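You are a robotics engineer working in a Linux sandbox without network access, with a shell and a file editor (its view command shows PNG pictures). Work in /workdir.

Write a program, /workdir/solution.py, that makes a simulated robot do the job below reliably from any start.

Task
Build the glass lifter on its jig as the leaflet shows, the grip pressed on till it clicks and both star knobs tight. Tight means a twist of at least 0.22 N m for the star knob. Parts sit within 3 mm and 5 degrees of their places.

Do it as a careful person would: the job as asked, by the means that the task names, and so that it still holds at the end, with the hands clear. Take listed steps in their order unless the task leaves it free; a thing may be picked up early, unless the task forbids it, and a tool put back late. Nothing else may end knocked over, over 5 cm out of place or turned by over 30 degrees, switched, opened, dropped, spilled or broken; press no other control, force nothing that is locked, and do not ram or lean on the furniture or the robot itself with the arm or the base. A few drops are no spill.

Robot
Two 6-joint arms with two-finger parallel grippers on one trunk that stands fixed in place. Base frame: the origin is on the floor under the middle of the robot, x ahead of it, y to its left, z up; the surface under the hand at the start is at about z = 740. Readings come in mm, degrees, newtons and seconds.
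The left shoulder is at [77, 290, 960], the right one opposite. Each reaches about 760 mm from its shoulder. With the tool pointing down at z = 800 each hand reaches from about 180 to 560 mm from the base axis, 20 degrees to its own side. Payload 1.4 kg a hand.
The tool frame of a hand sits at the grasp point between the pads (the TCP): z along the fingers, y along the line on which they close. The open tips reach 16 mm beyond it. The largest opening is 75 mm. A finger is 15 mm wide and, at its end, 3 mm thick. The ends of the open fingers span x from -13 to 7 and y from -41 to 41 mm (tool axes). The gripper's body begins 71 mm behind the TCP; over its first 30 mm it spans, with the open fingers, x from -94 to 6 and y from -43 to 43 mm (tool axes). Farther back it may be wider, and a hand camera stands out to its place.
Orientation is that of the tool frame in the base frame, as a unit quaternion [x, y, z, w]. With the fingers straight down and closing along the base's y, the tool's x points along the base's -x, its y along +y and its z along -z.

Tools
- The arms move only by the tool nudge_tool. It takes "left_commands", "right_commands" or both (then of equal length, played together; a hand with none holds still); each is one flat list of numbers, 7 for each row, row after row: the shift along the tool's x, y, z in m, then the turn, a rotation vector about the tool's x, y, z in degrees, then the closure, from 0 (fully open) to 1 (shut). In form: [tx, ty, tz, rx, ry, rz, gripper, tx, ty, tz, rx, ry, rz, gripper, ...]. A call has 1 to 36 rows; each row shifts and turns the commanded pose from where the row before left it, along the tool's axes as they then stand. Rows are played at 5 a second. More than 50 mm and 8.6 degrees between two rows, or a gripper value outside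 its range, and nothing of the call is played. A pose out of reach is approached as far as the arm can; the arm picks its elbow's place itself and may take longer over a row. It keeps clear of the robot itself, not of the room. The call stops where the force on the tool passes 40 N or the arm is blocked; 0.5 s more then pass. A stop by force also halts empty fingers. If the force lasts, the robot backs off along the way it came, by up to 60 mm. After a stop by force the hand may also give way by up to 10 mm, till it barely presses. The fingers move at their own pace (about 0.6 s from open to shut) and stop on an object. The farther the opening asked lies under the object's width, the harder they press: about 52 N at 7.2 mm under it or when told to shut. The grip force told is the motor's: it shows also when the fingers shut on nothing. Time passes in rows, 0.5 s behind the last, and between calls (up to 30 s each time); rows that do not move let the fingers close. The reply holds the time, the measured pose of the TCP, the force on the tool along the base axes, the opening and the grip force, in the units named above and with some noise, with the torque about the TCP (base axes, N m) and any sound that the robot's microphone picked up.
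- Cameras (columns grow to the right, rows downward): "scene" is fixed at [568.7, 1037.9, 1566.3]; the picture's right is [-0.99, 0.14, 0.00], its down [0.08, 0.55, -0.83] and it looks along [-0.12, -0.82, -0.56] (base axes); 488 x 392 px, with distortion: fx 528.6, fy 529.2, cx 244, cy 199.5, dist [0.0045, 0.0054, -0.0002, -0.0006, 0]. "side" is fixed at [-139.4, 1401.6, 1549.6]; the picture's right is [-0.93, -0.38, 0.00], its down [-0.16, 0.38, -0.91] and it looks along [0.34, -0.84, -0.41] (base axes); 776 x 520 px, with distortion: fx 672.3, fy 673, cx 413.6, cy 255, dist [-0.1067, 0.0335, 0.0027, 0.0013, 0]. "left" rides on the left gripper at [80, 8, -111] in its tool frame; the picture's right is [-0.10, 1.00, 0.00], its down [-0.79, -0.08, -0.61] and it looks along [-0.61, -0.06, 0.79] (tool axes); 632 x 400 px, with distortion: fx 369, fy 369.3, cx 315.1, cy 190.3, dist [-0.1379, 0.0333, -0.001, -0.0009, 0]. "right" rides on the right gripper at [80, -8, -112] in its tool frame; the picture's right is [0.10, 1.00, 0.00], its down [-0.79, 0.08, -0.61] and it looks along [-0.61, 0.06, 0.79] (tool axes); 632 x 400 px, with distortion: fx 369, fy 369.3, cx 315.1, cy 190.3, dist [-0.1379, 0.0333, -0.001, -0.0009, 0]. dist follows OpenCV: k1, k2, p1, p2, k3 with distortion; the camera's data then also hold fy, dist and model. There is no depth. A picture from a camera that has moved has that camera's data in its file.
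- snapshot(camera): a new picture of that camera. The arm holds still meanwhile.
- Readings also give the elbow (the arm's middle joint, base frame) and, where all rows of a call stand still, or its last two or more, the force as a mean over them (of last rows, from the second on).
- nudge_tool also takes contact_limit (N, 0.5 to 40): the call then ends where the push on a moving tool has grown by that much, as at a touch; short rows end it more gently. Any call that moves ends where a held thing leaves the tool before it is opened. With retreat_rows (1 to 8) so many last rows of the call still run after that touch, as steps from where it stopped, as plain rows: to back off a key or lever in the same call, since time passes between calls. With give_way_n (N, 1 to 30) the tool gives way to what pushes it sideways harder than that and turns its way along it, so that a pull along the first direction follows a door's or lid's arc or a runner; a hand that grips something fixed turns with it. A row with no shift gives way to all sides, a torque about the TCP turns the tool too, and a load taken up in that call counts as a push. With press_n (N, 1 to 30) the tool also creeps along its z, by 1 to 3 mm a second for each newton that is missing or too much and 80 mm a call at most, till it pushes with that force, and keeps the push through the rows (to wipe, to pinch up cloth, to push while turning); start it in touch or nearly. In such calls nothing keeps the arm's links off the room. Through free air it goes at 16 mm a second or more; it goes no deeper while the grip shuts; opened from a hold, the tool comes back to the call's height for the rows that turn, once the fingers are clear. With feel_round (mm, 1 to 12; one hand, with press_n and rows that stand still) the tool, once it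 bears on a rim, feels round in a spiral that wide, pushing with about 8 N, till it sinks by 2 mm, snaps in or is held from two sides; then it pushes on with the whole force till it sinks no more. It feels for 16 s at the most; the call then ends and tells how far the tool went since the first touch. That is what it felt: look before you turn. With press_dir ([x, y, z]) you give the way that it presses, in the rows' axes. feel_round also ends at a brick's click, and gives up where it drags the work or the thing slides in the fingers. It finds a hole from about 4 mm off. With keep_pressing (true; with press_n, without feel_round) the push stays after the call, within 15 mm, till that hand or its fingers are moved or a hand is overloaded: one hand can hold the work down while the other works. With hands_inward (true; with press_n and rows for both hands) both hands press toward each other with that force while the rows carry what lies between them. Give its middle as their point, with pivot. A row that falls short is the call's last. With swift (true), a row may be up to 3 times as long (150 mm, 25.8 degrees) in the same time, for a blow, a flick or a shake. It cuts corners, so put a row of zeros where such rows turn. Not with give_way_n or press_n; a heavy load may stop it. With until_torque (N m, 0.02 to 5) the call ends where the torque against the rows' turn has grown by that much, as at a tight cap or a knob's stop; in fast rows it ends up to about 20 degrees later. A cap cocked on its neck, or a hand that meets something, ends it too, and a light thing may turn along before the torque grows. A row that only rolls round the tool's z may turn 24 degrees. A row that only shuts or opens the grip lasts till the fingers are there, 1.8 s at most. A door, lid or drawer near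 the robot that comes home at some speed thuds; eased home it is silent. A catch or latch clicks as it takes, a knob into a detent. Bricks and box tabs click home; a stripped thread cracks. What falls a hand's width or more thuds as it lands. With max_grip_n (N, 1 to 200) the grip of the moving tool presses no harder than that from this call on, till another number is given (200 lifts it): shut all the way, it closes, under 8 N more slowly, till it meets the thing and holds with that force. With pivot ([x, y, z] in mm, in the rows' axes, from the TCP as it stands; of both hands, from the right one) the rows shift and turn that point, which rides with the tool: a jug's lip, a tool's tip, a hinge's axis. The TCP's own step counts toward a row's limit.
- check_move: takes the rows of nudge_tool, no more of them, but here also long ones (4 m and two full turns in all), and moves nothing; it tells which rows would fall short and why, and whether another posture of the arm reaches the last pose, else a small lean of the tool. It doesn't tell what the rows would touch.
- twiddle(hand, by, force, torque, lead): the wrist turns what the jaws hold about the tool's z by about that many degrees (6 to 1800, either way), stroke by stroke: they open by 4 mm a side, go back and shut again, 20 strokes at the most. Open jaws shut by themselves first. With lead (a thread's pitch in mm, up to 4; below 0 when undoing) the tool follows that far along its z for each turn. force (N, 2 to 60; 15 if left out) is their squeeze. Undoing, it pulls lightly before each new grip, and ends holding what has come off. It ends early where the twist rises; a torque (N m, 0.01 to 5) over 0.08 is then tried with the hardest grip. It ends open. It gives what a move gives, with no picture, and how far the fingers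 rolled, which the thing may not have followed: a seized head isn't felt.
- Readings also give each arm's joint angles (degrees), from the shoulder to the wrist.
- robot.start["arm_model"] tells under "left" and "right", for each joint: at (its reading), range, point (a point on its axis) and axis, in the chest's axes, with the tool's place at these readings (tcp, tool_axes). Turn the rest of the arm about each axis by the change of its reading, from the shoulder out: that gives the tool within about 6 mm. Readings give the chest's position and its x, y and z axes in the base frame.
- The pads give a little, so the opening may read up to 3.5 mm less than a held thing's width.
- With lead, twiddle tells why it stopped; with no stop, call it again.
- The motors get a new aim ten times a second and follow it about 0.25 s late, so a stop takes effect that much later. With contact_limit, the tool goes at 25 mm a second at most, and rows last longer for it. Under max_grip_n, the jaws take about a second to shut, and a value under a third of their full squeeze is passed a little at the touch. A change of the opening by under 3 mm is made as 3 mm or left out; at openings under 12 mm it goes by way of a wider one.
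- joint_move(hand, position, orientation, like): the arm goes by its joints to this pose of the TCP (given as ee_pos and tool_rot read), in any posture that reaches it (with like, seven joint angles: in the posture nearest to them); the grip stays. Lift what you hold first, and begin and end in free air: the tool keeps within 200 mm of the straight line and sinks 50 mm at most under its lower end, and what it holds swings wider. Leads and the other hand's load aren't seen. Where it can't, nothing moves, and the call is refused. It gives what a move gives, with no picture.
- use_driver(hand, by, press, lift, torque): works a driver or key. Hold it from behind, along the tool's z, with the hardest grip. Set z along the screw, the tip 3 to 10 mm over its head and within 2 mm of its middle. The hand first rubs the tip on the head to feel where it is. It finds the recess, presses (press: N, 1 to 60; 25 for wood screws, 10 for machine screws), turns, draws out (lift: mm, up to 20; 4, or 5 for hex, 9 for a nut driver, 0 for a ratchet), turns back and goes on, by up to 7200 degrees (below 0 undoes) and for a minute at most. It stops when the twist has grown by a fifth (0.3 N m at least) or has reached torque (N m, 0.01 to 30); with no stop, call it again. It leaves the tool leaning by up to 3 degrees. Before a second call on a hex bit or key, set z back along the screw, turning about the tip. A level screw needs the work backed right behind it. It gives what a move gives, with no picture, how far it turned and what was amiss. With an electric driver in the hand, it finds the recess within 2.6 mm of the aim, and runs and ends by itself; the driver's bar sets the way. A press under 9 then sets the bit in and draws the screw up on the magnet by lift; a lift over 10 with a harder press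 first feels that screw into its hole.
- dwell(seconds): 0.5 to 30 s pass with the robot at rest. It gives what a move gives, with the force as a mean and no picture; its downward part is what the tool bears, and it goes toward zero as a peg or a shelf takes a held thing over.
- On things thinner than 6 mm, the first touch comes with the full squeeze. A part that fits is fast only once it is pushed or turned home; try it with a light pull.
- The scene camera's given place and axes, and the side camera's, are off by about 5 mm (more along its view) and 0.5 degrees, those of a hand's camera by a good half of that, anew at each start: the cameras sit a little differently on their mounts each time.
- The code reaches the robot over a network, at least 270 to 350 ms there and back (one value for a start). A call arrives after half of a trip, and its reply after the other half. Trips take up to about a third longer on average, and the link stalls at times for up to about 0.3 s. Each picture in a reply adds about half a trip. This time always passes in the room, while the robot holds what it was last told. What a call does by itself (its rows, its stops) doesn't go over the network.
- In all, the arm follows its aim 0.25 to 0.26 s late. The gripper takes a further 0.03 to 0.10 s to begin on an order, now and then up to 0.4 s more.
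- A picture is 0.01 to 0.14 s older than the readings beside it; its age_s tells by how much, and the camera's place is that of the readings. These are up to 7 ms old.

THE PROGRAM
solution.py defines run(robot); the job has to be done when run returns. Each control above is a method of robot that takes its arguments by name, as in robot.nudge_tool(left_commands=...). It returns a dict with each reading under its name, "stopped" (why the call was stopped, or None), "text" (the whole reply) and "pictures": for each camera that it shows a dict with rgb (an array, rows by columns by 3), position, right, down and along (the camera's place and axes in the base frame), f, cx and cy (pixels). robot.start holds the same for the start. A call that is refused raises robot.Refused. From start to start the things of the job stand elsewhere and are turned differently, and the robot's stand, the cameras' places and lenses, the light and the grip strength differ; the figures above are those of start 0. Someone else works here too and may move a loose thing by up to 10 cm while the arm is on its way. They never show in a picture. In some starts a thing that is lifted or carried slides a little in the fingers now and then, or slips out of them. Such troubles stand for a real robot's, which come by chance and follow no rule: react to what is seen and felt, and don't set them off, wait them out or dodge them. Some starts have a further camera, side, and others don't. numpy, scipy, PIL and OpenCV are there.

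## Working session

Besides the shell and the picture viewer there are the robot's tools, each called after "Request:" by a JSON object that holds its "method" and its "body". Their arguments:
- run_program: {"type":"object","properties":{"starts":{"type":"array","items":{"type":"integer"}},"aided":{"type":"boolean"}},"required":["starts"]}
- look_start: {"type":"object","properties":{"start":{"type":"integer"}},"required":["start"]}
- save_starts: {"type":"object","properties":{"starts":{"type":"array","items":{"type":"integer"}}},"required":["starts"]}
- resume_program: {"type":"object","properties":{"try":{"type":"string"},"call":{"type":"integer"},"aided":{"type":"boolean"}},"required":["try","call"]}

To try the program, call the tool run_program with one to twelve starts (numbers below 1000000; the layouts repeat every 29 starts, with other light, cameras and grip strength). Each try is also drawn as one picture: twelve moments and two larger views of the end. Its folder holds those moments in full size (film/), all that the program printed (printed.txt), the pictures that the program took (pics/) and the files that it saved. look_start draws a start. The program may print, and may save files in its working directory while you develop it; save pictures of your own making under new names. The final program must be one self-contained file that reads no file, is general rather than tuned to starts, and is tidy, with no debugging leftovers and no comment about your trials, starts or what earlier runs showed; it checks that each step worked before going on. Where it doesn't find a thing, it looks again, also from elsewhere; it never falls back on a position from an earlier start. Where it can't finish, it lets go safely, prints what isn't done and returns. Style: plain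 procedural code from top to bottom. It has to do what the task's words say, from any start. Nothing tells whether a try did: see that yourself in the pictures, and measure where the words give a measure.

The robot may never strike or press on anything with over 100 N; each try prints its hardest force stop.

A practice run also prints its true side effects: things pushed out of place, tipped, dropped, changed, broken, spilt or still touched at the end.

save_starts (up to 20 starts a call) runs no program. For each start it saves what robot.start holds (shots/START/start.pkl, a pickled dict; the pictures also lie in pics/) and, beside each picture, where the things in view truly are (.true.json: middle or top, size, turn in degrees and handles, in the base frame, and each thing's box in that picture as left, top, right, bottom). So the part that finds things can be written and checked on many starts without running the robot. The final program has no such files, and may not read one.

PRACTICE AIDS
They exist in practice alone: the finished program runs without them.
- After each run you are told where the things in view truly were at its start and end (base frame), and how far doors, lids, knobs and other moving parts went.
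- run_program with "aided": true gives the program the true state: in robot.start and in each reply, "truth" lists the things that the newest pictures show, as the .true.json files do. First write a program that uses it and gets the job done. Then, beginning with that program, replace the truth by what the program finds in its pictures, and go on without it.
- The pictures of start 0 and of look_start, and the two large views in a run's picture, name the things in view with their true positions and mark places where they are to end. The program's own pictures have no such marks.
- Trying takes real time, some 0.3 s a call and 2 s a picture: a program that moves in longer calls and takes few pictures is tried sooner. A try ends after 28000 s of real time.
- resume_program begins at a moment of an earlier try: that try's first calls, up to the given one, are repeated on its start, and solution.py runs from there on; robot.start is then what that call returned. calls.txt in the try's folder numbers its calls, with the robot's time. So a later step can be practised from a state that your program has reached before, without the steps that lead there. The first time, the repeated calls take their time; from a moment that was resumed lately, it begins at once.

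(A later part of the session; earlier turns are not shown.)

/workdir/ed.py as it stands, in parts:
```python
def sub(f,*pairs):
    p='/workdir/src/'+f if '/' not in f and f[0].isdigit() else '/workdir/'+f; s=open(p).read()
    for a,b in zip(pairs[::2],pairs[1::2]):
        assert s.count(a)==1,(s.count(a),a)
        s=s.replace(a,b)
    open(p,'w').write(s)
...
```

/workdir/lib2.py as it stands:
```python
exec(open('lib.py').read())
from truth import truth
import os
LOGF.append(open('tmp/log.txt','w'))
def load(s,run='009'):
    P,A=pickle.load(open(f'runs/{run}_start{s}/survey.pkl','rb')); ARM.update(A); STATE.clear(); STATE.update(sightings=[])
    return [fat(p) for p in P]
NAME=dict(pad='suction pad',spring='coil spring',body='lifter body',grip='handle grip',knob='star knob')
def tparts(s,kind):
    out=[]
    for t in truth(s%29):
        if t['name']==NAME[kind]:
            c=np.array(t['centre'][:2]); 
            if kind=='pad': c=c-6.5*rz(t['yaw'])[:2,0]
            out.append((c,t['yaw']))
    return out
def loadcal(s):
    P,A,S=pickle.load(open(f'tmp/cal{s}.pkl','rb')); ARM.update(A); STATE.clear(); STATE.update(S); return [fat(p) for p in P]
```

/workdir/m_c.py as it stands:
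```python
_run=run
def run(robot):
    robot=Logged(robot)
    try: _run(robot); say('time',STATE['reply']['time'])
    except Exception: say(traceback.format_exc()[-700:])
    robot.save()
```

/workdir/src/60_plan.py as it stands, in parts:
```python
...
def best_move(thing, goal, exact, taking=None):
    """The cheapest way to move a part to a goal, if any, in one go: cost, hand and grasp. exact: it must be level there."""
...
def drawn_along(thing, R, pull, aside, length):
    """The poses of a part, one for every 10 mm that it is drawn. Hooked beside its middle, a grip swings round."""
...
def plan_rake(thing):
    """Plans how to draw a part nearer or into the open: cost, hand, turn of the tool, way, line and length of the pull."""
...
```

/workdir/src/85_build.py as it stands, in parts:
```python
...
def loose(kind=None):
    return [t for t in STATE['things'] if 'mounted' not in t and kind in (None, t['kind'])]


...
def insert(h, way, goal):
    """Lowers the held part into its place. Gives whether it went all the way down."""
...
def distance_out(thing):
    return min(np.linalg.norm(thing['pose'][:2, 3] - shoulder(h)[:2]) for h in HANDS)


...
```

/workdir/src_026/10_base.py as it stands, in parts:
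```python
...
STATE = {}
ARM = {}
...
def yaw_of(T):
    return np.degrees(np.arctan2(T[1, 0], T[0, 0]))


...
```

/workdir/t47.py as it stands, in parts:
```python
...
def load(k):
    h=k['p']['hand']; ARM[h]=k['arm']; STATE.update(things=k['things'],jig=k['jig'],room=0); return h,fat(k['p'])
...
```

```bash
cd /workdir && cat src/70_look.py src/80_handle.py src/90_run.py
```

```text
# ------------------------------------------------------------------ looking around

PARK = {h: pointing([240, 490 * SIDE[h], 950], 40 * SIDE[h]) for h in HANDS}
# place of the tool, its yaw and its pitch
SURVEY = dict(left=[((360, 270, 960), 85, 0), ((370, 430, 955), -90, 0), ((400, 260, 980), 5, 10),
                    ((370, 150, 955), -90, 0), ((400, 90, 950), -25, 12), ((380, 200, 950), -50, 0)],
              right=[((340, -380, 960), -85, 0), ((360, -510, 955), 72, 0), ((400, -360, 980), -10, 10),
                     ((370, -230, 955), 90, 0), ((400, -170, 950), 25, 12), ((380, -280, 950), 50, 0)])


def travel(h, goal, width=None):
    """Takes a hand to a pose by a clear way; the other hand makes room first."""
    arm = ARM[h]
    if goal is not PARK[h]:
        park(OTHER[h])
    arm['parked'] = goal is PARK[h]
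    width = arm['asked'] if width is None else width
    return follow(h, route(h, goal, width), 16 if arm['held'] else 28, width)


def park(h):
    if not ARM[h]['parked']:
        travel(h, PARK[h])


def sweep(h, views, aside=(0, 0, 0)):
    """Takes pictures from high above everything on the table, the last one with open fingers."""
    pictures = []
    for view in views:
        q = joints_for(h, shift(aside) @ pointing(*view), 8)
        if q is not None:
            follow(h, [q], 28, OPEN if view is views[-1] else 0.0)
            pictures.append(snapshot(h))
    follow(h, [joints_for(h, PARK[h], 8)], 28, 0.0)
    return pictures


def first_look():
    """Looks over the table with both hands and finds how their cameras sit."""
    pictures = [develop(h, STATE['robot'].start['pictures'][h]) for h in HANDS]
    for h in HANDS:
        follow(h, [joints_for(h, PARK[h], 8)], 28)
    for h in HANDS:
        pictures += sweep(h, SURVEY[h])
        fit_mount(h, [p for p in pictures if p['hand'] == h])
        ARM[h].update(parked=True, lens=pictures[-2])
    return pictures


def shown_from(p, camera, places):
    X = apply(inv(camera), places)
    return in_view(p, X, project(p, X), p['mask']) * np.clip((640 - np.linalg.norm(X, axis=1)) / 240, 0, 1)


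def look_around(places, wanted, views):
    """Yields pictures, each from where a hand's camera shows most of the wanted places not shown before."""
    places, options = np.c_[places, np.full(len(places), TABLE)], []
    for h, bearing, reach, turn, pitch in itertools.product(HANDS, range(-60, 61, 15), (260, 340, 420),
                                                            range(-105, 106, 35), (0, 15)):
        T = pointing(shoulder(h) + rz(bearing) @ [reach, 0, -35], bearing + turn, pitch)
        if strain(h, [T]) < 3 and abs(T[1, 3]) < 560 and clearance(apply(T, hand_points(h, 0))) > 20:
            options.append((h, T, shown_from(ARM[h]['lens'], T @ ARM[h]['mount'], places)))
    for _ in range(views):
        h, T, shown = options.pop(int(np.argmax([option[2] @ wanted for option in options])))
        wanted = wanted * (1 - 0.85 * shown)
        travel(h, T, 0.0)
        yield snapshot(h)


def look_for(thing, likely, views, enough):
    """Looks for a part, first around some likely places, till a match is good enough. Gives the best one, or None."""
    places, found = GRID[5::10, 5::10].reshape(-1, 2), []
    off = np.linalg.norm(places[:, None] - np.array(likely)[None, :, :2], axis=2).min(1)
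    inside = (STATE['room'][5::10, 5::10].ravel() <= TABLE) & (places[:, 0] < 800) & (np.abs(places[:, 1] + 100) < 620)
    for p in look_around(places, inside * (0.004 + np.exp(-(off / 110) ** 4)), views):
        m = spot(p, thing, None, 0.0)
        show('search', p, m)  #D
        m and log('spotted', m['kind'], m['pose'][:3, 3], lean_of(m['pose']), m['score'], m['merit'])  #D
        found += [m] if m else []
        if m and m['merit'] > enough:
            break
    return max(found, key=lambda m: m['merit'], default=None)


def search(thing, likely):
    """Finds a part that is not where it was; a doubtful match is looked at again."""
    m = look_for(thing, likely, 12, 0.45)
    if m is None:
        raise Failed('a %s cannot be found' % family(thing['kind']))
    if m['merit'] < 0.7:
        m = max(m, look_for(thing, [m['pose'][:3, 3]], 3, 0.7) or m, key=lambda tried: tried['merit'])
    thing.update(kind=m['kind'], pose=m['pose'])


def survey():
    """Finds the jig and the parts, calibrates the arms and maps the room."""
    pictures, further = first_look(), [(-45, 0), (20, -70), (0, 70)]
    while not find_jig(pictures):
        if not further:
            raise Failed('the jig cannot be found')
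        ahead, outward = further.pop(0)
        for h in HANDS:
            pictures += sweep(h, SURVEY[h][3:], (ahead, outward * SIDE[h], 0))
    missing = []
    for kind, count in COUNT.items():
        found = take_stock(pictures, kind)[:count]
        STATE['things'] += found
        missing += [dict(kind=kind)] * (count - len(found))
    map_room(pictures)
    unseen = GRID[(STATE['bare'] == 0) & (GRID[..., 0] > STATE['jig'][0, 3] - 180)][::200]
    for thing in map(dict, missing):
        search(thing, unseen)
        STATE['things'].append(thing)


# ------------------------------------------------------------------ taking and setting down

def nearest_turn(kind, T, like):
    """Of a part's equivalent poses, the one that is turned most like another pose."""
    turn = yaw_of(inv(T) @ like)
    return T @ frame(rz(turn - wrap(turn, SYMMETRY[kind]) if SYMMETRY[kind] else turn))


def look_at(h, thing, likely):
    """Brings a loose part's pose up to date. False if it lies on another side, or the hand had to leave to find it."""
    p = snapshot(h)
    m = recheck(p, thing)
    show('look_' + thing['kind'], p, m)  #D
    if m is None:
        search(thing, [likely[:3, 3]])
        return False
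    same = m['kind'] == thing['kind']
    thing.update(kind=m['kind'], pose=nearest_turn(m['kind'], m['pose'], likely))
    log(h, 'look', thing['kind'], untwist(inv(likely) @ thing['pose']), m['score'], m['count'])  #D
    return same


def take(h, thing, grasp):
    """Picks a part up. False if it lay elsewhere or did not come along; its pose is then up to date."""
    arm, kind = ARM[h], thing['kind']
    g = GRASP[kind]
    goal, planned = thing['pose'] @ grasp, thing['pose']
    low, opening = max(24, TOP[kind] - g['tips'] + 8), g['width'] + GAP
    if pose_cost(h, goal, backed_off(goal, 55), opening, [thing]) == np.inf:
        opening = g['width'] + NARROW_GAP
    for back in (low + 40, low):
        if back > low:
            travel(h, backed_off(goal, back), opening)
        else:
            go_straight(h, backed_off(goal, back), 10)
        if not look_at(h, thing, planned):
            return False
        grip_on = thing['pose'] @ frame(rz(yaw_of(inv(thing['pose']) @ planned))) if len(g['turns']) > 4 else thing['pose']
        goal = grip_on @ grasp
        if apart(goal, planned @ grasp) > 12 or abs(yaw_of(inv(planned) @ grip_on)) > 8 or joints_for(h, goal, 3) is None:
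            return False
    go_straight(h, goal, 5)
    settle(h, goal, [0, 0, 10], (1.0, 1.0, 2.0, 2.0), 5)
    before = tool_pose(h)
    width = set_fingers(h, 0.0, 7, max_grip_n=g['squeeze'])
    log(h, 'closed', width, 'error', untwist(inv(goal) @ before), 'after', untwist(inv(goal) @ tool_pose(h)))  #D
    if abs(width - g['width'] + 1) > 4.5:
        let_go(h, opening, backed_off(goal, low + 40))
        look_at(h, thing, thing['pose'])
        return False
    if not on_jig(thing['pose']) and lean_of(thing['pose']) < 3:
        thing['home'] = thing['pose']
    in_hand = inv(before) @ thing['pose']
    in_hand[1, 3] -= apply(in_hand, [*grasp[:2, 3], g['pinch']])[1]
    arm.update({'held': thing, 'in hand': in_hand, 'first in hand': in_hand, 'hold width': width, 'hold score': None,
                'weight': WEIGHT_OF[family(kind)], 'trail': [before[:3, 3]]})
    go_straight(h, raised(tool_pose(h), 58 if on_jig(thing['pose']) else 28), 6)
    if kind not in LYING:
        check_hold(h, snapshot(h))
    return True


def rake(thing, plan):
    """Draws a part over the table with shut fingers, and finds where it came to lie."""
    _, h, R, pull, aside, length = plan
    log('rake', thing['kind'], plan[0], h, 180 - lean_of(R), pull, aside, length)  #D
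    planned = thing['pose']
    travel(h, raised(rake_pose(thing, R, pull, aside), 35), 0.0)
    if not look_at(h, thing, planned):
        return
    start = rake_pose(thing, R, pull, aside)
    end = shift((length + 8) * pull) @ start
    if apart(thing['pose'], planned) > 15 or any(joints_for(h, T, 3) is None for T in (start, end)):
        return
    go_straight(h, raised(start, 14), 6)
    go_straight(h, start, 3)
    settle(h, start, [0, 0, 16], (2.0, 1.2, 4.0, 4.0), 4)
    go_straight(h, end, 6)
    show('raked', snapshot(h))  #D
    go_straight(h, shift(35 * UP - 8 * pull) @ end, 6)
    thing['pose'] = drawn_along(thing, R, pull, aside, length)[-1]
    look_at(h, thing, thing['pose'])


def let_go(h, width, away):
    """Opens the fingers and leaves straight."""
    ARM[h].update(held=None, weight=0.0, press=0.0)
    play(h, [neutral(h, ARM[h]['q'])] * 5, [width] * 5, max_grip_n=200)
    go_straight(h, away, 7)


def fit_held(h, p):
    """Fits the held part in the hand's own picture. It can slide along the pads and swing between them."""
    arm = ARM[h]
    kind, in_hand = arm['held']['kind'], arm['in hand']
    shape, to_camera = SHAPE[kind], inv(arm['mount'])

    def fit_near(pose, spread, start=None):
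        to_part = adjoint(inv(pose) @ shift([0, 0, 10]))
        prior = np.linalg.inv(to_part @ np.diag(np.square(spread)) @ to_part.T)
        if kind == 'spring':
            ray = np.r_[unit(inv(to_camera @ pose)[:3, 3]), 0, 0, 0]
            prior += 30 * np.outer(ray, ray) + np.diag([0, 0, 0, 1, 1, 1e4])
        return fit(p, to_camera @ pose, shape, prior, start, (9, 5, 3, 2.5) if spread[0] > 1 else (3, 2.5))

    spread = [3, 1, 4, 1, 1.5, 1] if kind == 'spring' else [4, 1, 4, 2, 6, 3]
    m, before = fit_near(in_hand, spread), arm['hold score']
    if before:
        same = fit_near(in_hand, [0.2, 0.2, 0.2, 0.2, 0.3, 0.2])
        m = same if same['score'] > max(m['score'], before) - 0.14 else m
    enough, margin = min(0.72, (before or 0.85) - 0.2), 0.1
    for swing, sunk in itertools.product((0, -8, 8, -16, 16, -30, 30, -45, 45, -60, 60), (0, 0.35, 0.7)):
        if m['score'] > (enough if abs(swing) < 20 else 0.55):
            break
        pose = frame(ry(swing), [0, 0, 10]) @ shift([0, 0, -10]) @ in_hand @ shift([0, 0, -sunk * DEPTH[family(kind)]])
        start = slide(p, to_camera @ pose, shape, 36, 3)[0]
        if kind == 'knob':
            start = spin(p, start, shape, TURNS[kind])
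        tried = fit_near(pose, spread, start)
        if tried['score'] > m['score'] + margin:
            m, margin = tried, 0.0
    return m


def check_hold(h, p):
    """Measures how the part sits in the hand."""
    arm = ARM[h]
    m = fit_held(h, p)
    log(h, 'held', arm['held']['kind'], arm['width'], untwist(arm['mount'] @ m['T'] @ inv(arm['in hand'])), m['score'], m['count'])  #D
    STATE['last held'] = m  #D
    show('held', p, m)  #D
    arm['trail'].append(tool_pose(h)[:3, 3])
    if m['score'] < 0.45:
        raise Slipped(h)
    arm.update({'in hand': arm['mount'] @ m['T'], 'hold score': m['score']})
    if np.abs(untwist(inv(arm['first in hand']) @ arm['in hand']) / [9, 9, 0.55 * DEPTH[arm['held']['kind']], 14, 14, 90]).max() > 1:
        raise Slipped(h)


def best_turn(h, goal):
    """The turn of the held part, among those that fit its place, at which the hand sets it down most easily."""
    arm = ARM[h]
    thing = arm['held']
    g = GRASP[thing['kind']]
    turns = [frame(rz(a)) for a in (g['turns'] if thing['kind'] != 'pad' else (0,))]
    poses = [goal @ turn @ inv(arm['in hand']) for turn in turns]
    costs = [min(pose_cost(h, raised(T, 3), raised(T, 55), g['width'] + 10, [thing]), 20 + strain(h, [T])) for T in poses]
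    log(h, 'best turn', min(costs))  #D
    return turns[int(np.argmin(costs))]


def release(h):
    """Lets the held part go where it stands. The hand leaves upward, or backward if the part is to topple."""
    arm = ARM[h]
    thing, T = arm['held'], tool_pose(h)
    thing.update(kind=family(thing['kind']), pose=T @ arm['in hand'] @ LYING.get(thing['kind'], np.eye(4)))
    let_go(h, min(OPEN, arm['hold width'] + 13), raised(T, 58) if lean_of(thing['pose']) < 15 else backed_off(T, 58))


def set_down(h, goal):
    """Sets the held part down on the table, at a pose of the tool, and looks how it lies."""
    thing = ARM[h]['held']
    travel(h, raised(goal, 28))
    go_straight(h, goal, 4)
    bear(h, 3.0)
    show('down', snapshot(h))  #D
    release(h)
    T = thing['pose']
    thing['pose'] = frame(rz(yaw_of(rotm(unit(np.cross(T[:3, 2], UP)) * lean_of(T)) @ T[:3, :3])), [*T[:2, 3], TABLE])
    look_at(h, thing, thing['pose'])


def lay_aside(h):
    """Sets the held part down on a free place on the table, as nearly upright as the hand can turn it."""
    arm = ARM[h]
    thing, in_hand = arm['held'], arm['in hand']
    now = thing['pose'] = tool_pose(h) @ in_hand
    up = (in_hand @ LYING.get(thing['kind'], np.eye(4)))[:3, 2]
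    axis, full = unit(np.cross(up, UP) + [0, 1e-6, 0]), np.degrees(np.arccos(np.clip(-up[2], -1, 1)))
    load, hand = apply(in_hand, load_points(thing['kind'])), hand_points(h, arm['width'] + 13)
    home, options = thing.get('home', now), []
    places = [*free_spots(thing, now), home[:2, 3], now[:2, 3]]
    for tilt in {min(full, tilt) for tilt in (0, 15, 28, 40, 46, 52, 58, 66, 74, 82)}:
        R = FLIP @ rotm(-tilt * axis)
        drop = max(0.0, (load @ R[2]).min() - (hand @ R[2]).min() + 1)
        middle = [*(R @ (load.min(0) + load.max(0)) / 2)[:2], (load @ R[2]).min() - drop]
        for place, turn in itertools.product(places, range(0, 360, 30)):
            T = frame(rz(turn + yaw_of(home) - yaw_of(R @ in_hand[:3, :3])), [*place, TABLE]) @ frame(R, -np.array(middle))
            cost = min(pose_cost(h, raised(T, 3), raised(T, 55), arm['width'] + 13, [thing]), 40 + strain(h, [T]))
            if cost < np.inf:
                crowded = 30 - gap_to_things(apply(T, load), [thing], 30)
                options.append((cost + (full - tilt) / 4 + drop / 2 + crowded / 6 + 20 * (crowded > 29), T, full - tilt, drop))
    if not options:
        raise Failed('there is no place for a %s' % family(thing['kind']))
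    log(h, 'lay aside', thing['kind'], full, [round(float(v), 1) for v in np.array(min(options, key=lambda option: option[0]), object)[[0, 2, 3]]])  #D
    set_down(h, min(options, key=lambda option: option[0])[1])


def begin(robot):
    """Sets up the state from the first readings."""
    STATE.clear()
    STATE.update(robot=robot, sightings=[], things=[], heard='')
    for h in HANDS:
        raw = robot.start['pictures'][h]
        tool = frame(Rotation.from_quat(robot.start[h + '_tool_rot']).as_matrix(), robot.start[h + '_ee_pos'])
        axes = Rotation.from_matrix(np.array([raw['right'], raw['down'], raw['along']]).T).as_matrix()
        mount = inv(tool) @ frame(axes, raw['position'])
        ARM[h] = {'errors': ARM_MEAN, 'mount': mount, 'stated mount': mount, 'asked': OPEN, 'weight': 0.0,
                  'drag': np.array([BIAS - FRICTION, BIAS + FRICTION]), 'breakaway': np.array([BREAKAWAY] * 2),
                  'press': 0.0, 'along': 0.0, 'held': None, 'parked': False}
    note(robot.start)
    for h in HANDS:
        anchor(h)


def build():
    """Follows the leaflet step by step."""
    survey()
    checkpoint('survey')  #D
    gather()
    checkpoint('gather')  #D
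    for kind, count in COUNT.items():
        for number in range(count):
            thing = mount(kind)
            checkpoint('%s%d' % (kind, number))  #D
            if kind == 'grip':
                press_home(thing)
                checkpoint('clicked')  #D
                if not STATE.get('screw', True): return  #D
            if kind == 'knob':
                screw_down(thing)
                checkpoint('tight%d' % number)  #D
    for knob in mounted('knob'):
        if knob is not thing:
            screw_down(knob)


def clear_hands():
    """Sets down whatever is still held and takes both hands away from the work."""
    for h in HANDS:
        try:
            if ARM[h]['held']:
                recover(h)
            park(h)
        except (Failed, STATE['robot'].Refused) as reason:
            print('The %s hand stays where it is: %s.' % (h, reason))


def run(robot):
    begin(robot)
    try:
        build()
        print('The glass lifter is built: the grip has clicked and both knobs are tight.')
    except (Failed, robot.Refused) as reason:
        left_over = ', '.join(family(t['kind']) for t in loose())
        print('Not finished: %s. Not mounted: %s.' % (reason, left_over or 'none of the parts found'))
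    if 'room' in STATE:
        clear_hands()
```

```bash
cd /workdir && cat src/85_build.py
```

```text
# ------------------------------------------------------------------ building

ENDS = dict(pad=(1, -1), spring=(1, -1), body=(0,), grip=(0,), knob=(1, -1))
# height: of the part's place above the jig; clear, entry: heights above that place, clear of what stands there and
# just before the close fit begins; press: the push that seats it, N; proud: how much higher a seated part may read;
# play: how far off its middle a seated part can be; feel: the steps, along and across, of a search for its place
FITTING = dict(pad=dict(height=0.0, clear=26, entry=7, press=4.0, proud=3.0, play=1.2, feel=(1.2, 1.5)),
               spring=dict(height=8.5, clear=54, entry=25, press=0.0, proud=5.0, play=1.5, feel=(1.5, 1.5)),
               body=dict(height=8.0, clear=56, entry=24, press=8.0, proud=6.0, play=1.2, feel=(3.2, 1.2)),
               grip=dict(height=47.2, clear=26, entry=8, press=4.0, proud=4.0, play=0.0, feel=(2.5, 1.2)),
               knob=dict(height=41.0, clear=28, entry=10, press=3.0, proud=3.0, play=0.7, feel=(1.3, 1.3)))
FEELING = (0, 0), (0, 0), (1, 0), (-1, 0), (0, 1), (0, -1), (2, 0), (-2, 0)
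REST = dict(pad=0.0, spring=PAD_THICK, body=6.7, grip=46.7)
KNOB_SEAT = 33.0
LOBE = SYMMETRY['knob']


def mounted(kind=None):
    """The parts on the jig, from left to right."""
    parts = [t for t in STATE['things'] if 'mounted' in t and kind in (None, t['kind'])]
    return sorted(parts, key=lambda t: -t['mounted'][0, 3])


def loose(kind=None):
    return [t for t in STATE['things'] if 'mounted' not in t and kind in (None, t['kind'])]


def set_mounted(thing, place):
    thing.update(mounted=place, pose=STATE['jig'] @ place)


def drawn_place(kind, end):
    """A part's place in the jig's frame as the leaflet draws it: the pads' tabs point outward."""
    return frame(rz(180 * (end < 0)), [end * SEAT, 0, FITTING[kind]['height']])


def place_of(kind, end):
    """A part's place in the jig's frame, going by where the parts under it truly stand."""
    place = drawn_place(kind, end)
    if kind != 'pad':
        left, right = (t['mounted'][:2, 3] for t in mounted('pad'))
        place[:3, :3] = rz(np.degrees(np.arctan2(*(left - right)[::-1])))
        place[:2, 3] = (left + right + end * (left - right)) / 2
    return place


def locate_work(h, p, hiding=()):
    """The jig's frame as this hand sees it from here; the parts on it count most, as they have some play.

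    Past the body or the grip in the hand little but the long edges shows: then earlier looks tell the place along them.
    """
    arm = ARM[h]
    camera = camera_pose(p)
    expected = inv(camera) @ STATE['jig'] @ shift([arm['along'], 0, 0])
    blockers = [(inv(camera) @ thing['pose'], SHAPE[thing['kind']]) for thing in hiding]
    if arm['held']:
        blockers.append((inv(arm['mount']) @ arm['in hand'], SHAPE[arm['held']['kind']]))
    along = dict(body=0.3, grip=0.8).get(arm['held'] and arm['held']['kind'], 3)
    parts = [moved(t['mounted'], SHAPE[t['kind']]) for t in mounted()]
    whole = join(SHAPE['jig'], PINS, *parts)
    whole['edges'][:, WEIGHT] /= np.maximum(1, np.linalg.norm(apply(expected, whole['edges'][:, POINT]), axis=1) / 260) ** 2
    m = max((fit(p, expected, whole, [along, 3, 1.5, 0.5, 0.5, 0.7], expected @ shift([0, aside, 0]), reaches, None, blockers)
             for aside, reaches in ((0, (12, 6, 3, 2.5)), (0, (5, 3, 2.5)), (-4, (6, 3, 2.5)), (4, (6, 3, 2.5)))),
            key=lambda tried: tried['score'])
    log(h, 'jig', untwist(inv(STATE['jig']) @ camera @ m['T']), m['score'], m['count'])  #D
    if m['score'] < 0.45 or m['count'] < 35:
        show('nojig', p, m)  #D
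        return camera @ expected
    arm['along'] += 0.25 * np.clip((inv(expected) @ m['T'])[0, 3], -3, 3)
    if len(parts) > 1:
        work, tool = join(*parts), apply(inv(camera @ m['T']), tool_pose(h)[:3, 3])
        work['edges'][:, WEIGHT] /= 1 + (np.linalg.norm(work['edges'][:, :2] - tool[:2], axis=1) / 80) ** 2
        close = fit(p, m['T'], work, [1, 1, 0.1, 0.05, 0.05, 0.2], None, (4, 2.5), None, blockers)
        log(h, 'work', untwist(inv(m['T']) @ close['T']), close['score'], close['count'])  #D
        m = close if close['score'] > 0.5 and close['count'] > 30 else m
    show('jig', p, m, STATE.get('last held') if arm['held'] else None)  #D
    return camera @ m['T']


def way_in(h, place):
    """The poses through which the held part goes into its place.

    A pad dips its inner side between two pins first. The grip has hardly any play between the shoulders: one end dips
    in first and slides up to its shoulder.
    """
    kind = ARM[h]['held']['kind']
    if kind == 'pad':
        return [place @ frame(ry(-5), [4.5, 0, 5.5]), place @ frame(ry(-5), [-1.5, 0, 5]), place @ shift([-0.7, 0, 0])]
    if kind != 'grip':
        return [place]
    ways = [[place @ frame(ry(6 * s), [-4 * s, 0, 11]), place @ frame(ry(6 * s), [3 * s, 0, 11]),
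             place @ shift([3 * s, 0, 4]), place @ shift([0.5 * s, 0, 0])] for s in (1, -1)]
    tools = [[STATE['jig'] @ way[0] @ frame(rz(a)) @ inv(ARM[h]['in hand']) for a in (0, 180)] for way in ways]
    return ways[int(np.argmin([min(strain(h, [T]) + (180 - lean_of(T)) / 40 for T in pair) for pair in tools]))]


def bring(h, place):
    """Brings the held part to just above a place on the jig. Gives the tool's pose for that place."""
    arm = ARM[h]
    clear, entry = (FITTING[arm['held']['kind']][key] for key in ('clear', 'entry'))
    place = place @ best_turn(h, STATE['jig'] @ place)
    goal = STATE['jig'] @ place @ inv(arm['in hand'])
    travel(h, raised(goal, clear))
    for look in range(5):
        p = snapshot(h)
        check_hold(h, p)
        goal = locate_work(h, p) @ place @ inv(arm['in hand'])
        point = arm['in hand'][:3, 3]
        error = error_of(h, raised(goal, entry), point)
        log(h, 'bring', look, error)  #D
        if look == 0:
            go_straight(h, raised(goal, clear), 4)
            go_straight(h, raised(goal, entry + 2), 5)
        elif np.abs(error / [0.9, 0.9, 3.5, 2, 2, 2]).max() < 0.4 + 0.3 * look:
            break
        else:
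            settle(h, raised(goal, entry), point, (0.5, 2.5, 1.2, 0.4 if arm['held']['kind'] == 'body' else 1.0), 6)
    return goal


def insert(h, way, goal):
    """Lowers the held part into its place. Gives whether it went all the way down."""
    arm = ARM[h]
    fitting = FITTING[arm['held']['kind']]
    to_tool = inv(STATE['jig'] @ way[0]) @ goal
    arm['press'] = 0.5
    for place in way:
        goal = STATE['jig'] @ place @ to_tool
        go_straight(h, goal, 2.0)
        log(h, 'insert', error_of(h, goal, arm['in hand'][:3, 3]), STATE['reply'][h + '_force'])  #D
    if fitting['press']:
        bear(h, fitting['press'])
    log(h, 'pressed', error_of(h, goal, arm['in hand'][:3, 3]), STATE['reply'][h + '_force'])  #D
    return error_of(h, goal, arm['in hand'][:3, 3])[2] > -fitting['proud']


def overlook(h):
    """A picture of the whole jig, taken across it."""
    options = [(backed_off(STATE['jig'] @ pointing([0, 0, 30], turn - 90, pitch), 125), abs(turn) / 20 + pitch / 30)
               for turn in (0, 15, -15, 30, -30) for pitch in (0, 10, 20, 30)]
    travel(h, min(options, key=lambda option: pose_cost(h, option[0], option[0], 0, ()) + option[1])[0], 0.0)
    return snapshot(h)


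def inspect(h, p, thing, place):
    """Looks whether a part sits in its place, and notes where it is. Near its place, a part lies low and level only if
    it has gone in."""
    kind = thing['kind']
    fitting, work = FITTING[kind], locate_work(h, p, [thing])
    if kind == 'spring':
        place = frame(place[:3, :3], [*place[:2, 3], PAD_THICK])
    expected = work @ nearest_turn(kind, place, inv(work) @ thing['pose'])
    level = (0.5, 0.3) if kind == 'spring' else (3, 2)
    turns, others = TURNS['knob'] if kind == 'knob' else (), neighbours(p, thing)
    m = max((match_part(p, kind, expected, level, search, turns, None, others) for search in (1.5, 5)), key=lambda tried: tried['score'])
    if kind == 'pad' and tab_count(m) < -4:
        m = judge(p, thing, kind, m['pose'], FLAT, 3.0)
    show('placed', p, m)  #D
    off = untwist(inv(nearest_turn(kind, work @ place, m['pose'])) @ m['pose'])
    log(kind, 'placed', off.round(1), m['score'], m['count'])  #D
    if m['score'] < (0.42 if kind == 'spring' else 0.5):
        return False
    thing['pose'] = m['pose']
    if np.hypot(*off[:2]) > 4.5 or off[2] > fitting['proud'] or np.hypot(*off[3:5]) > (6 if kind == 'knob' else 3.5) \
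            or (kind != 'knob' and abs(off[5]) > 4):
        return False
    seen = inv(work) @ m['pose']
    aside = np.clip(seen[:2, 3] - place[:2, 3], -fitting['play'], fitting['play'])
    turn = nearest_turn(kind, place, seen) if kind in ('spring', 'grip') else seen
    set_mounted(thing, frame(rz(yaw_of(turn)), [*place[:2, 3] + aside, REST.get(kind, seen[2, 3])]))
    if kind == 'body':
        middle = nearest_turn(kind, thing['mounted'], np.eye(4)) @ shift([0, 0, -thing['mounted'][2, 3]])
        for pad, spring, end in zip(mounted('pad'), mounted('spring'), ENDS['pad']):
            set_mounted(pad, middle @ drawn_place('pad', end))
            set_mounted(spring, raised(pad['mounted'], PAD_THICK))
    return True


def gauge(h, place):
    """Rests the held knob on the stud, beside its hole. The height at which it stops tells by how much the camera
    misjudges its distance; gives the place, corrected for that."""
    arm = ARM[h]
    beside = shift([7 * np.sign(place[0, 3]), 0, 0]) @ place
    goal = bring(h, beside)
    insert(h, [beside], goal)
    higher = place[2, 3] - STUD_TOP - error_of(h, goal, arm['in hand'][:3, 3])[2]
    ray = (inv(STATE['jig']) @ goal)[:3, :3] @ unit(arm['in hand'][:3, 3] - arm['mount'][:3, 3])
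    log(h, 'gauge', higher, ray)  #D
    arm['press'] = 0.0
    go_straight(h, raised(goal, FITTING['knob']['clear']), 5)
    return shift(ray * np.clip(higher / ray[2], -4, 4)) @ place


def put(h, place):
    """Fits the held part into its place and checks it. Gives whether it sits there."""
    arm = ARM[h]
    thing = arm['held']
    fitting, way = FITTING[thing['kind']], way_in(h, gauge(h, place) if thing['kind'] == 'knob' else place)
    for step in FEELING:
        shifted = [shift([*np.multiply(step, fitting['feel']), 0]) @ T for T in way]
        goal = bring(h, shifted[0])
        if insert(h, shifted, goal):
            release(h)
            return inspect(h, overlook(h) if thing['kind'] in ('body', 'grip') else snapshot(h), thing, place)
        arm['press'] = 0.0
        go_straight(h, raised(goal, fitting['clear']), 5)
    lay_aside(h)
    return False


def recover(h):
    """Deals with a part that has slipped: sets it down if it still hangs in the fingers, and finds it again."""
    arm = ARM[h]
    thing, trail = arm['held'], arm['trail']
    say('slipped', thing['kind'], arm['width'], trail[-1], tool_pose(h)[:3, 3])  #D
    checkpoint('slip%d' % len(STATE['robot'].calls))  #D
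    show('slip', snapshot(h))  #D
    while arm['held']:
        likely = np.linspace(trail[-1], tool_pose(h)[:3, 3], 8)
        arm.update({'hold width': arm['width'], 'press': 0.0, 'hold score': None})
        try:
            if arm['width'] < 2.5:
                let_go(h, 0.0, raised(tool_pose(h), 40))
                search(thing, likely)
                say('found', thing['kind'], thing['pose'][:3, 3], lean_of(thing['pose']))  #D
            else:
                go_straight(h, raised(tool_pose(h), 25), 5)
                p = snapshot(h)
                m = fit_held(h, p)
                show('awry', p, m)  #D
                say('awry', untwist(arm['mount'] @ m['T'] @ inv(arm['first in hand'])), m['score'])  #D
                arm['in hand'] = arm['mount'] @ m['T'] if m['score'] > 0.5 else arm['in hand']
                lay_aside(h)
        except Slipped:
            continue


def distance_out(thing):
    return min(np.linalg.norm(thing['pose'][:2, 3] - shoulder(h)[:2]) for h in HANDS)


def carry(h, thing, grasp, stop=None, place=None):
    """Takes a part to a stop on the table, else to its place on the jig, else aside. Gives whether it is mounted."""
    try:
        if not take(h, thing, grasp):
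            return False
        if stop is not None:
            set_down(h, stop @ best_turn(h, stop) @ inv(ARM[h]['in hand']))
        elif place is not None:
            thing['bound for'] = STATE['jig'] @ place
            return put(h, place)
        else:
            lay_aside(h)
    except Slipped:
        recover(h)
    except Failed as reason:
        say('carry failed:', reason)  #D
        if not ARM[h]['held']:
            raise
        recover(h)
    return False


def make_room(thing):
    """Helps a part that no hand can take: draws it to a better place, or else puts its nearest loose neighbour aside."""
    plan = plan_rake(thing)
    if plan[0] < np.inf:
        return rake(thing, plan)
    for other in sorted(loose(), key=lambda t: apart(t['pose'], thing['pose']))[1:]:
        gap = np.linalg.norm(apply(other['pose'], load_points(other['kind']))[:, :2] - thing['pose'][:2, 3], axis=1).min()
        _, h, grasp = best_move(other, None, True)
        if gap < 90 and h is not None:
            return carry(h, other, grasp)
    raise Failed('a %s lies out of reach' % family(thing['kind']))


def set_right(thing):
    """Takes up a part that has fallen over, or lies on the jig, and stands it on the table."""
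    cost, h, grasp = best_move(thing, None, True)
    log('set right', thing['kind'], cost, h, h and 180 - lean_of(grasp))  #D
    if h is None:
        make_room(thing)
    else:
        carry(h, thing, grasp)


def gather():
    """Brings those parts nearer that could hardly be taken once the first ones stand on the jig."""
    for thing in sorted(STATE['things'], key=distance_out):
        kind = family(thing['kind'])
        goal = STATE['jig'] @ drawn_place(kind, ENDS[kind][0] * np.sign(thing['pose'][1, 3] - STATE['jig'][1, 3]))
        earlier = [dict(kind=other, pose=STATE['jig'] @ drawn_place(other, end))
                   for other in list(ENDS)[:list(ENDS).index(kind)] for end in ENDS[other]]
        for _ in range(5):
            STATE['things'] += earlier
            later = min(hold_costs(h, thing, thing['pose'], True).min() for h in HANDS)
            del STATE['things'][len(STATE['things']) - len(earlier):]
            if later < 3.5 or distance_out(thing) < 480 or not earlier or thing['kind'] in LYING:
                break
            stops = [frame(goal[:3, :3] if kind == 'body' else rz(yaw_of(thing['pose']) + turn), [*place, TABLE])
                     for place in free_spots(thing, goal) for turn in ((0, 45, -45) if kind == 'grip' else (0,))]
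            cost, h, grasp, stop = min([(*best_move(thing, stop, False), stop) for stop in stops]
                                       + [(np.inf, None, None, None)], key=lambda plan: plan[0])
            log('gather', kind, distance_out(thing), later, cost, h)  #D
            plan = plan_rake(thing) if cost > 5.5 else [np.inf]
            if plan[0] < (2 if h else np.inf):
                rake(thing, plan)
            elif h is None:
                break
            else:
                carry(h, thing, grasp, stop)


def mount(kind):
    """Puts one more part of a kind in its place, righting, regripping or drawing it nearer as needed. Gives the part."""
    for _ in range(20):
        astray = [t for t in loose() if t['kind'] in LYING or (t['kind'] != kind and on_jig(t['pose']))]
        if astray:
            set_right(astray[0])
            continue
        taken = [np.sign(round(t['mounted'][0, 3] / SEAT)) for t in mounted(kind)]
        pairs = zip(sorted(loose(kind), key=lambda t: -t['pose'][1, 3]), [e for e in ENDS[kind] if e not in taken])
        thing, end = min(pairs, key=lambda pair: distance_out(pair[0]))
        place = place_of(kind, end)
        cost, h, grasp, stop = plan_move(thing, STATE['jig'] @ place)
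        log('plan', kind, end, cost, h, h and 180 - lean_of(grasp), stop is not None)  #D
        if h is None:
            make_room(thing)
        elif carry(h, thing, grasp, stop, place):
            return thing
    raise Failed('a %s does not go into its place' % kind)


def press_home(grip):
    """Presses on the grip with shut fingers until it clicks."""
    for along in (0, 22, -22):
        poses = [grip['mounted'] @ pointing([along, 0, GRIP_TOP + 7 * abs(np.sin(np.radians(pitch)))], turn, pitch)
                 @ shift([1, 0, -16]) for pitch in PITCHES for turn in range(0, 360, 45)]
        options = [(h, T, STATE['jig'] @ T) for h in HANDS for T in poses]
        h, place, goal = min(options, key=lambda o: pose_cost(o[0], raised(o[2], 3), raised(o[2], 30), 6, [grip])
                             + ((172 - lean_of(o[1])) / 15) ** 2)
        travel(h, raised(goal, 25), 6.0)
        goal = locate_work(h, snapshot(h)) @ place
        go_straight(h, raised(goal, 6), 4)
        settle(h, raised(goal, 6), [0, 0, 16], (1.5, 3, 4, 4), 4)
        STATE['heard'], ARM[h]['press'] = '', 0.5
        go_straight(h, goal, 2.5)
        for force in (6, 14, 22, 28, 33, 38, 42):
            stopped = bear(h, force, 2)['stopped']
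            log(h, 'press', force, error_of(h, goal, [0, 0, 16]), STATE['reply'][h + '_force'], STATE['heard'])  #D
            clicked = 'snap' in STATE['heard'] or 'click' in STATE['heard']
            if clicked or stopped or np.hypot(*error_of(h, goal, [0, 0, 16])[:2]) > 8:
                break
        bear(h, 0.0, 4)
        go_straight(h, raised(goal, 40), 6)
        if clicked:
            return
    raise Failed('the grip does not click')


def plan_strokes(knob):
    """Plans how to turn a knob: hand, pitch, the hand's turn at the start of a stroke, and the stroke."""
    best, turns = (-np.inf,), np.arange(540, -180, -6)
    for h, pitch in itertools.product(HANDS, PITCHES[:6]):
        poses = [shift(knob['pose'][:3, 3] - 3 * UP) @ grasp_pose('knob', turn, pitch, 0) for turn in turns[:60]]
        easy = [pose_cost(h, T, backed_off(T, 15), 54, [knob]) < 3.6 for T in poses] * 2
        for first in range(60):
            room = 6 * (np.argmin(easy[first:first + 40] + [False]) - 1)
            stroke = LOBE * (np.floor((room - 12) / LOBE - 0.5) + 0.5)
            if stroke > 0:
                best = max(best, (stroke + 0.2 * room - 1.5 * pitch, h, pitch, turns[first] - (room - stroke) / 2, stroke))
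    if len(best) == 1:
        raise Failed('a knob cannot be turned from any side')
    return best[1:]


def swing(h, centre, pitch, first, last, sink=0.0):
    """Turns the hand about a knob's axis, from one turn to another."""
    n = 2 + int(abs(last - first) / 5)
    path = [joints_for(h, shift(centre - s * UP) @ grasp_pose('knob', turn, pitch, 0), 8)
            for turn, s in zip(np.linspace(first, last, n), np.linspace(0, sink, n))]
    if any(q is None for q in path):
        raise Failed('a knob is out of reach')
    return follow(h, path[1:], 31)


def tighten(h):
    """Twists the knob in the fingers with a set torque. Gives whether it stands against that."""
    arm = ARM[h]
    set_fingers(h, 0.0, 6, max_grip_n=200)
    start, torque = yaw_of(tool_pose(h)), 0.5
    for _ in range(14):
        before = yaw_of(tool_pose(h))
        reply = play(h, [neutral(h, arm['q']) + give(h, arm['q'], np.zeros(3), [0, 0, -torque])] * 4)
        step, felt = wrap(before - yaw_of(tool_pose(h))), reply[h + '_ft_torque'][2]
        log(h, 'tighten', torque, step, felt, arm['width'])  #D
        tight = felt > 0.6 and step < 2.5
        if tight or wrap(start - yaw_of(tool_pose(h))) > 35:
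            break
        torque = min(torque + 0.15, 1.25)
    bear(h, 0.0, 2)
    return tight


def screw_down(knob):
    """Runs a knob down its stud with light strokes, in which the fingers slip at the seat, and then tightens it."""
    h, pitch, first, stroke = plan_strokes(knob)
    log('strokes', h, pitch, first, stroke)  #D
    arm, grasp, wide = ARM[h], grasp_pose('knob', first, pitch, 0), GRASP['knob']['width'] + 12
    travel(h, raised(shift(knob['pose'][:3, 3]) @ grasp, 30), wide)
    due, tight = None, False
    for count in range(int(10 * 360 / stroke)):
        p = snapshot(h)
        work = locate_work(h, p)
        m = match_part(p, 'knob', work @ knob['mounted'], (1.5, 1), 4, TURNS['knob'], None, neighbours(p, knob))
        show('knob', p, m)  #D
        seen = inv(work) @ m['pose']
        if m['score'] > 0.55:
            set_mounted(knob, frame(rz(yaw_of(seen)), seen[:3, 3]))
        centre = apply(work, knob['mounted'][:3, 3])
        lag = 0.0 if due is None else wrap(yaw_of(knob['mounted']) - due, LOBE)
        log(h, 'knob', count, seen[:3, 3], lag, m['score'])  #D
        due = yaw_of(knob['mounted']) - stroke
        if count == 0:
            go_straight(h, shift(centre) @ grasp, 5)
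        settle(h, shift(centre) @ grasp, [0, 0, 10], (1.5, 1.5, 3, 4), 4)
        if abs(lag) > 8 and knob['mounted'][2, 3] < KNOB_SEAT + 2.5:
            tight, due = tighten(h), None
        else:
            set_fingers(h, 0.0, 6, max_grip_n=12)
            arm['press'] = 1.5
            reply = swing(h, centre, pitch, first, first - stroke, 1.25 * stroke / 360)
            log(h, 'stroke', arm['width'], reply[h + '_ft_torque'][2], reply[h + '_force'], error_of(h, shift(centre) @ grasp_pose('knob', first - stroke, pitch, 0), [0, 0, 10]))  #D
            arm['press'] = 0.0
        play(h, [neutral(h, arm['q'])] * 3, [wide] * 3)
        if tight:
            let_go(h, wide, raised(tool_pose(h), 58))
            return
        swing(h, centre, pitch, first - wrap(first - yaw_of(tool_pose(h)) - 180 - 90) - 90, first)
    let_go(h, wide, raised(tool_pose(h), 58))
    raise Failed('a knob does not come tight')
```

```bash
cd /workdir && python - <<'E'
import sys; sys.path.insert(0,'/workdir')
from ed import *
sub('85_build.py',"""    if np.hypot(*off[:2]) > 4.5 or off[2] > fitting['proud'] or np.hypot(*off[3:5]) > (6 if kind == 'knob' else 3.5) \\
            or (kind != 'knob' and abs(off[5]) > 4):
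""","""    lean = np.hypot(*off[3:5] / dict(knob=(6, 6), grip=(9, 3.5)).get(kind, (3.5, 3.5)))
    if np.hypot(*off[:2]) > 4.5 or off[2] > fitting['proud'] or lean > 1 or (kind != 'knob' and abs(off[5]) > 4):
""")
E
python build.py m_c.py; cat m_t.py; echo ----; cat t28.py; echo ----; cat t47.py; ls runs | tail -15; ls runs/026_start74
```

```text
def run(robot):
    robot=Logged(robot)
    restore(robot,'/workdir/runs/023_start38/cp_clicked.pkl')
    try:
        note(robot.start)
        thing=min(loose('knob'),key=distance_out); end=int(np.sign(thing['pose'][1,3]-STATE['jig'][1,3]))
        place=place_of('knob',end)
        for _ in range(4):
            cost,h,grasp,stop=plan_move(thing,STATE['jig']@place)
            if take(h,thing,grasp): break
        arm=ARM[h]
        for off in [(0,0),(2.5,0),(0,-2.5),(-2.5,2.5),(0,0)]:
            pl=shift([*off,0])@place
            goal=bring(h,pl); insert(h,[pl],goal)
            e0=error_of(h,goal,arm['in hand'][:3,3]); t0=STATE['reply']['time']
            r=note(robot.nudge_tool(**{h+'_commands':[0,0,0,0,0,0,1.0]*3},press_n=4,feel_round=5,press_dir=(tool_pose(h)[:3,:3].T@-UP).tolist()))
            say(off,e0.round(1),error_of(h,goal,arm['in hand'][:3,3]).round(1),r['time']-t0,r['stopped'],[l for l in r['text'].split('\n') if not l.startswith(('left','right','time','chest','picture','taken'))])
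            show('felt',snapshot(h))
            arm['press']=0.0; anchor(h)
            go_straight(h,raised(goal,28),5)
    except Exception: say(traceback.format_exc()[-700:])
    robot.save()
----
exec(open('lib2.py').read())
def log(*a):
    if a[0] in('gather','plan','rake'): print('  ',*[round(float(x),1) if isinstance(x,(float,np.floating)) else x for x in a],end=';')
def take(h,t,g): ARM[h]['held']=t; return True
def set_down(h,stop): ARM[h]['held']['pose']=stop; ARM[h]['held']=None
def put(h,place): set_mounted(ARM[h]['held'],place); ARM[h]['held']=None; return True
def rake(t):
    c,h,R,pull,L=plan_rake(t); log('rake',t['kind'],c,h,L)
    if h is None: raise Failed('rake')
    t['pose']=shift(L*pull)@t['pose']
for s in map(int,sys.argv[1:]):
    P=loadcal(s); t0=time.time()
    for h in HANDS: ARM[h]['held']=None
    print(s,end='')
    try:
        gather()
        for kind,count in COUNT.items():
            for k in range(count):
                t=mount(kind)
                if kind=='knob': print('   strokes',plan_strokes(t),end='')
    except Failed as e: print('FAILED',e)
    print('  %.0fs'%(time.time()-t0))
----
exec(open('replay.py').read())
import glob,sys,time
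def load(k):
    h=k['p']['hand']; ARM[h]=k['arm']; STATE.update(things=k['things'],jig=k['jig'],room=0); return h,fat(k['p'])
def case(run,kind,lo,hi,idx=None,names=('search','look_')):
    K=pickle.load(open(f'runs/{run}/kept.pkl','rb')); out=[]
    for k in K:
        if lo<=k['call']<=hi and k['name'].startswith(names):
            h,p=load(k); c=[t for t in k['things'] if t['kind']==kind and 'mounted' not in t]; th=c[idx or 0]
            t0=time.time(); m=spot(p,th,None,0)
            print(run,k['call'],k['name'],m and (m['kind'],m['pose'][:3,3].round(),round(lean_of(m['pose'])),round(yaw_of(m['pose'])),round(m['score'],2),round(float(m['colour']),2),round(m['merit'],2)),round(time.time()-t0,1))
            if m:
                u=project(p,m['T'][:3,3]); im=draw(p,[m],2); r=int(np.clip(2*369/m['T'][2,3]*(170 if kind=='body' else 65 if kind in('grip','pad') else 35),40,400))
                im=cv2.getRectSubPix(im,(2*r,2*r),tuple(2*u)); im=cv2.rotate(cv2.resize(im,(190,190)),cv2.ROTATE_180)
                cv2.putText(im,f"{k['call']} {m['kind']}",(2,14),0,.45,(0,255,255),1); out.append(im)
    return out
def sheet(ims,cols=8):
    ims=ims+[0*ims[0]]*(-len(ims)%cols); cv2.imwrite('tmp/m.png',np.vstack([np.hstack(ims[i:i+cols]) for i in range(0,len(ims),cols)]))
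if __name__=='__main__':
    ims=case('026_start58','spring',166,170)+case('026_start69','grip',176,206)+case('023_start59','knob',495,535)+case('023_start36','grip',273,281)+case('023_start45','pad',272,290)
    sheet(ims)
023_start48
023_start59
024_start38
026_start58
026_start61
026_start62
026_start63
026_start66
026_start68
026_start69
026_start71
026_start72
026_start74
026_start76
026_start77
calls.pkl
calls.txt
cp_body0.pkl
cp_gather.pkl
cp_pad0.pkl
cp_pad1.pkl
cp_spring0.pkl
cp_spring1.pkl
cp_survey.pkl
film
film.png
kept.pkl
log.txt
pics
printed.txt
solution.py
v032_look_grip.jpg
v032_recheck.jpg
v034_search.jpg
v036_look_grip.jpg
v042_raked.jpg
v044_look_grip.jpg
v044_recheck.jpg
v047_look_pad.jpg
v049_look_pad.jpg
v055_held.jpg
v057_held.jpg
v057_jig.jpg
v060_held.jpg
v060_jig.jpg
v067_held.jpg
v067_jig.jpg
v072_held.jpg
v072_jig.jpg
v079_jig.jpg
v079_placed.jpg
v082_look_pad.jpg
v084_look_pad.jpg
v088_held.jpg
v091_held.jpg
v091_jig.jpg
v094_held.jpg
v094_jig.jpg
v097_held.jpg
v097_jig.jpg
v102_held.jpg
v102_jig.jpg
v109_jig.jpg
v109_placed.jpg
v111_look_spring.jpg
v113_look_spring.jpg
v117_held.jpg
v119_held.jpg
v119_jig.jpg
v122_held.jpg
v122_jig.jpg
v124_held.jpg
v124_jig.jpg
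v128_jig.jpg
v128_placed.jpg
v131_look_spring.jpg
v133_look_spring.jpg
v142_held.jpg
v144_held.jpg
v144_jig.jpg
v147_held.jpg
v147_jig.jpg
v151_held.jpg
v151_jig.jpg
v154_held.jpg
v154_jig.jpg
v160_held.jpg
v160_jig.jpg
v164_jig.jpg
v164_placed.jpg
v167_look_body.jpg
v169_look_body.jpg
v174_held.jpg
v176_held.jpg
v176_jig.jpg
v179_held.jpg
v179_jig.jpg
v182_held.jpg
v182_jig.jpg
v188_jig.jpg
v188_placed.jpg
```

```bash
cd /workdir && cat replay.py && cat > t51.py <<'E'
exec(open('replay.py').read())
import time,sys
def log(*a): print('   ',*[round(float(x),1) if isinstance(x,(float,np.floating)) else x for x in a])
def cp(run,name='survey'):
    S,A=pickle.load(open(f'runs/{run}/cp_{name}.pkl','rb')); STATE.clear(); STATE.update(S); ARM.update(A)
if __name__=='__main__':
    cp('026_start74')
    print([(t['kind'],t['pose'][:2,3].round(),round(yaw_of(t['pose']))) for t in STATE['things']])
    g=loose('grip')[0]
    for _ in range(4):
        t0=time.time(); c=best_move(g,None,True); print('move',c[:2],round(time.time()-t0,1))
        t0=time.time(); plan=plan_rake(g); print(plan[0],plan[1],plan[3:],round(time.time()-t0,1))
        if plan[1] is None: break
        g['pose']=drawn_along(g,*plan[2:])[-1]; print(g['pose'][:2,3],yaw_of(g['pose']),distance_out(g))
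E
python t51.py
```

```text
exec(open('/workdir/lib2.py').read())
import json
from PIL import Image
class Replay:
    """Feeds the recorded replies of a run."""
    class Refused(Exception): pass
    def __init__(s,run):
        s.dir=f'/workdir/runs/{run}'; st=int(run.split('start')[1])
        s.start=pickle.load(open(f'/workdir/shots/{st}/start.pkl','rb'))
        s.rec=pickle.load(open(s.dir+'/calls.pkl','rb')); s.calls=[]
        s.files=[f for f in sorted(_g.glob(s.dir+'/pics/*.png'),key=lambda f:int(f.split('/')[-1].split('_')[0])) if '/000_' not in f]
    def pic(s,k,h):
        f=s.files[s.calls.count('snapshot')-1][:-4]; assert f.endswith(h)
        d=json.load(open(f+'.json')); d['rgb']=np.array(Image.open(f+'.png').convert('RGB')); return d
    def __getattr__(s,n):
        def call(**k):
            name,kw,r,_=s.rec[len(s.calls)]; assert name==n,(name,n,len(s.calls)); s.calls.append(n); r=dict(r)
            if n=='snapshot': r['pictures']={k['camera']:s.pic(len(s.calls)+OFF,k['camera'])}
            return r
        return call
OFF=0
def show(*a): pass
def checkpoint(*a): pass
[('pad', array([ 411., -369.]), 90), ('pad', array([395., 347.]), -179), ('spring', array([470., 197.]), 0), ('spring', array([ 335., -453.]), 0), ('body', array([ 329., -118.]), 89), ('grip', array([ 752., -370.]), 27), ('knob', array([619., 268.]), -10), ('knob', array([ 657., -477.]), -6)]
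move (inf, None) 0.1
-3.404931994230974 right (array([-0.89,  0.45,  0.  ]), 0, np.float64(160.0)) 1.4
[ 609.19 -298.1 ] 26.865821412996294 549.192996142212
move (np.float64(2.088889367333236), 'right') 0.1
-2.028058143106206 right (array([-0.95, -0.3 ,  0.  ]), 0, np.float64(80.0)) 3.0
[ 532.85 -322.01] 26.865821412996294 473.3584541505877
move (np.float64(0.5497280820652539), 'right') 0.2
0.4179579809490115 right (array([-0.61,  0.8 ,  0.  ]), 22, np.float64(20.0)) 2.0
[ 526.97 -310.12] 9.798307463926434 467.08314298648446
move (np.float64(0.5277673447461555), 'right') 0.1
2.517707002570117 right (array([-0.28, -0.96,  0.  ]), -22, np.float64(10.0)) 2.2
[ 526.27 -316.82] 18.326425817416098 466.56966809629745
```

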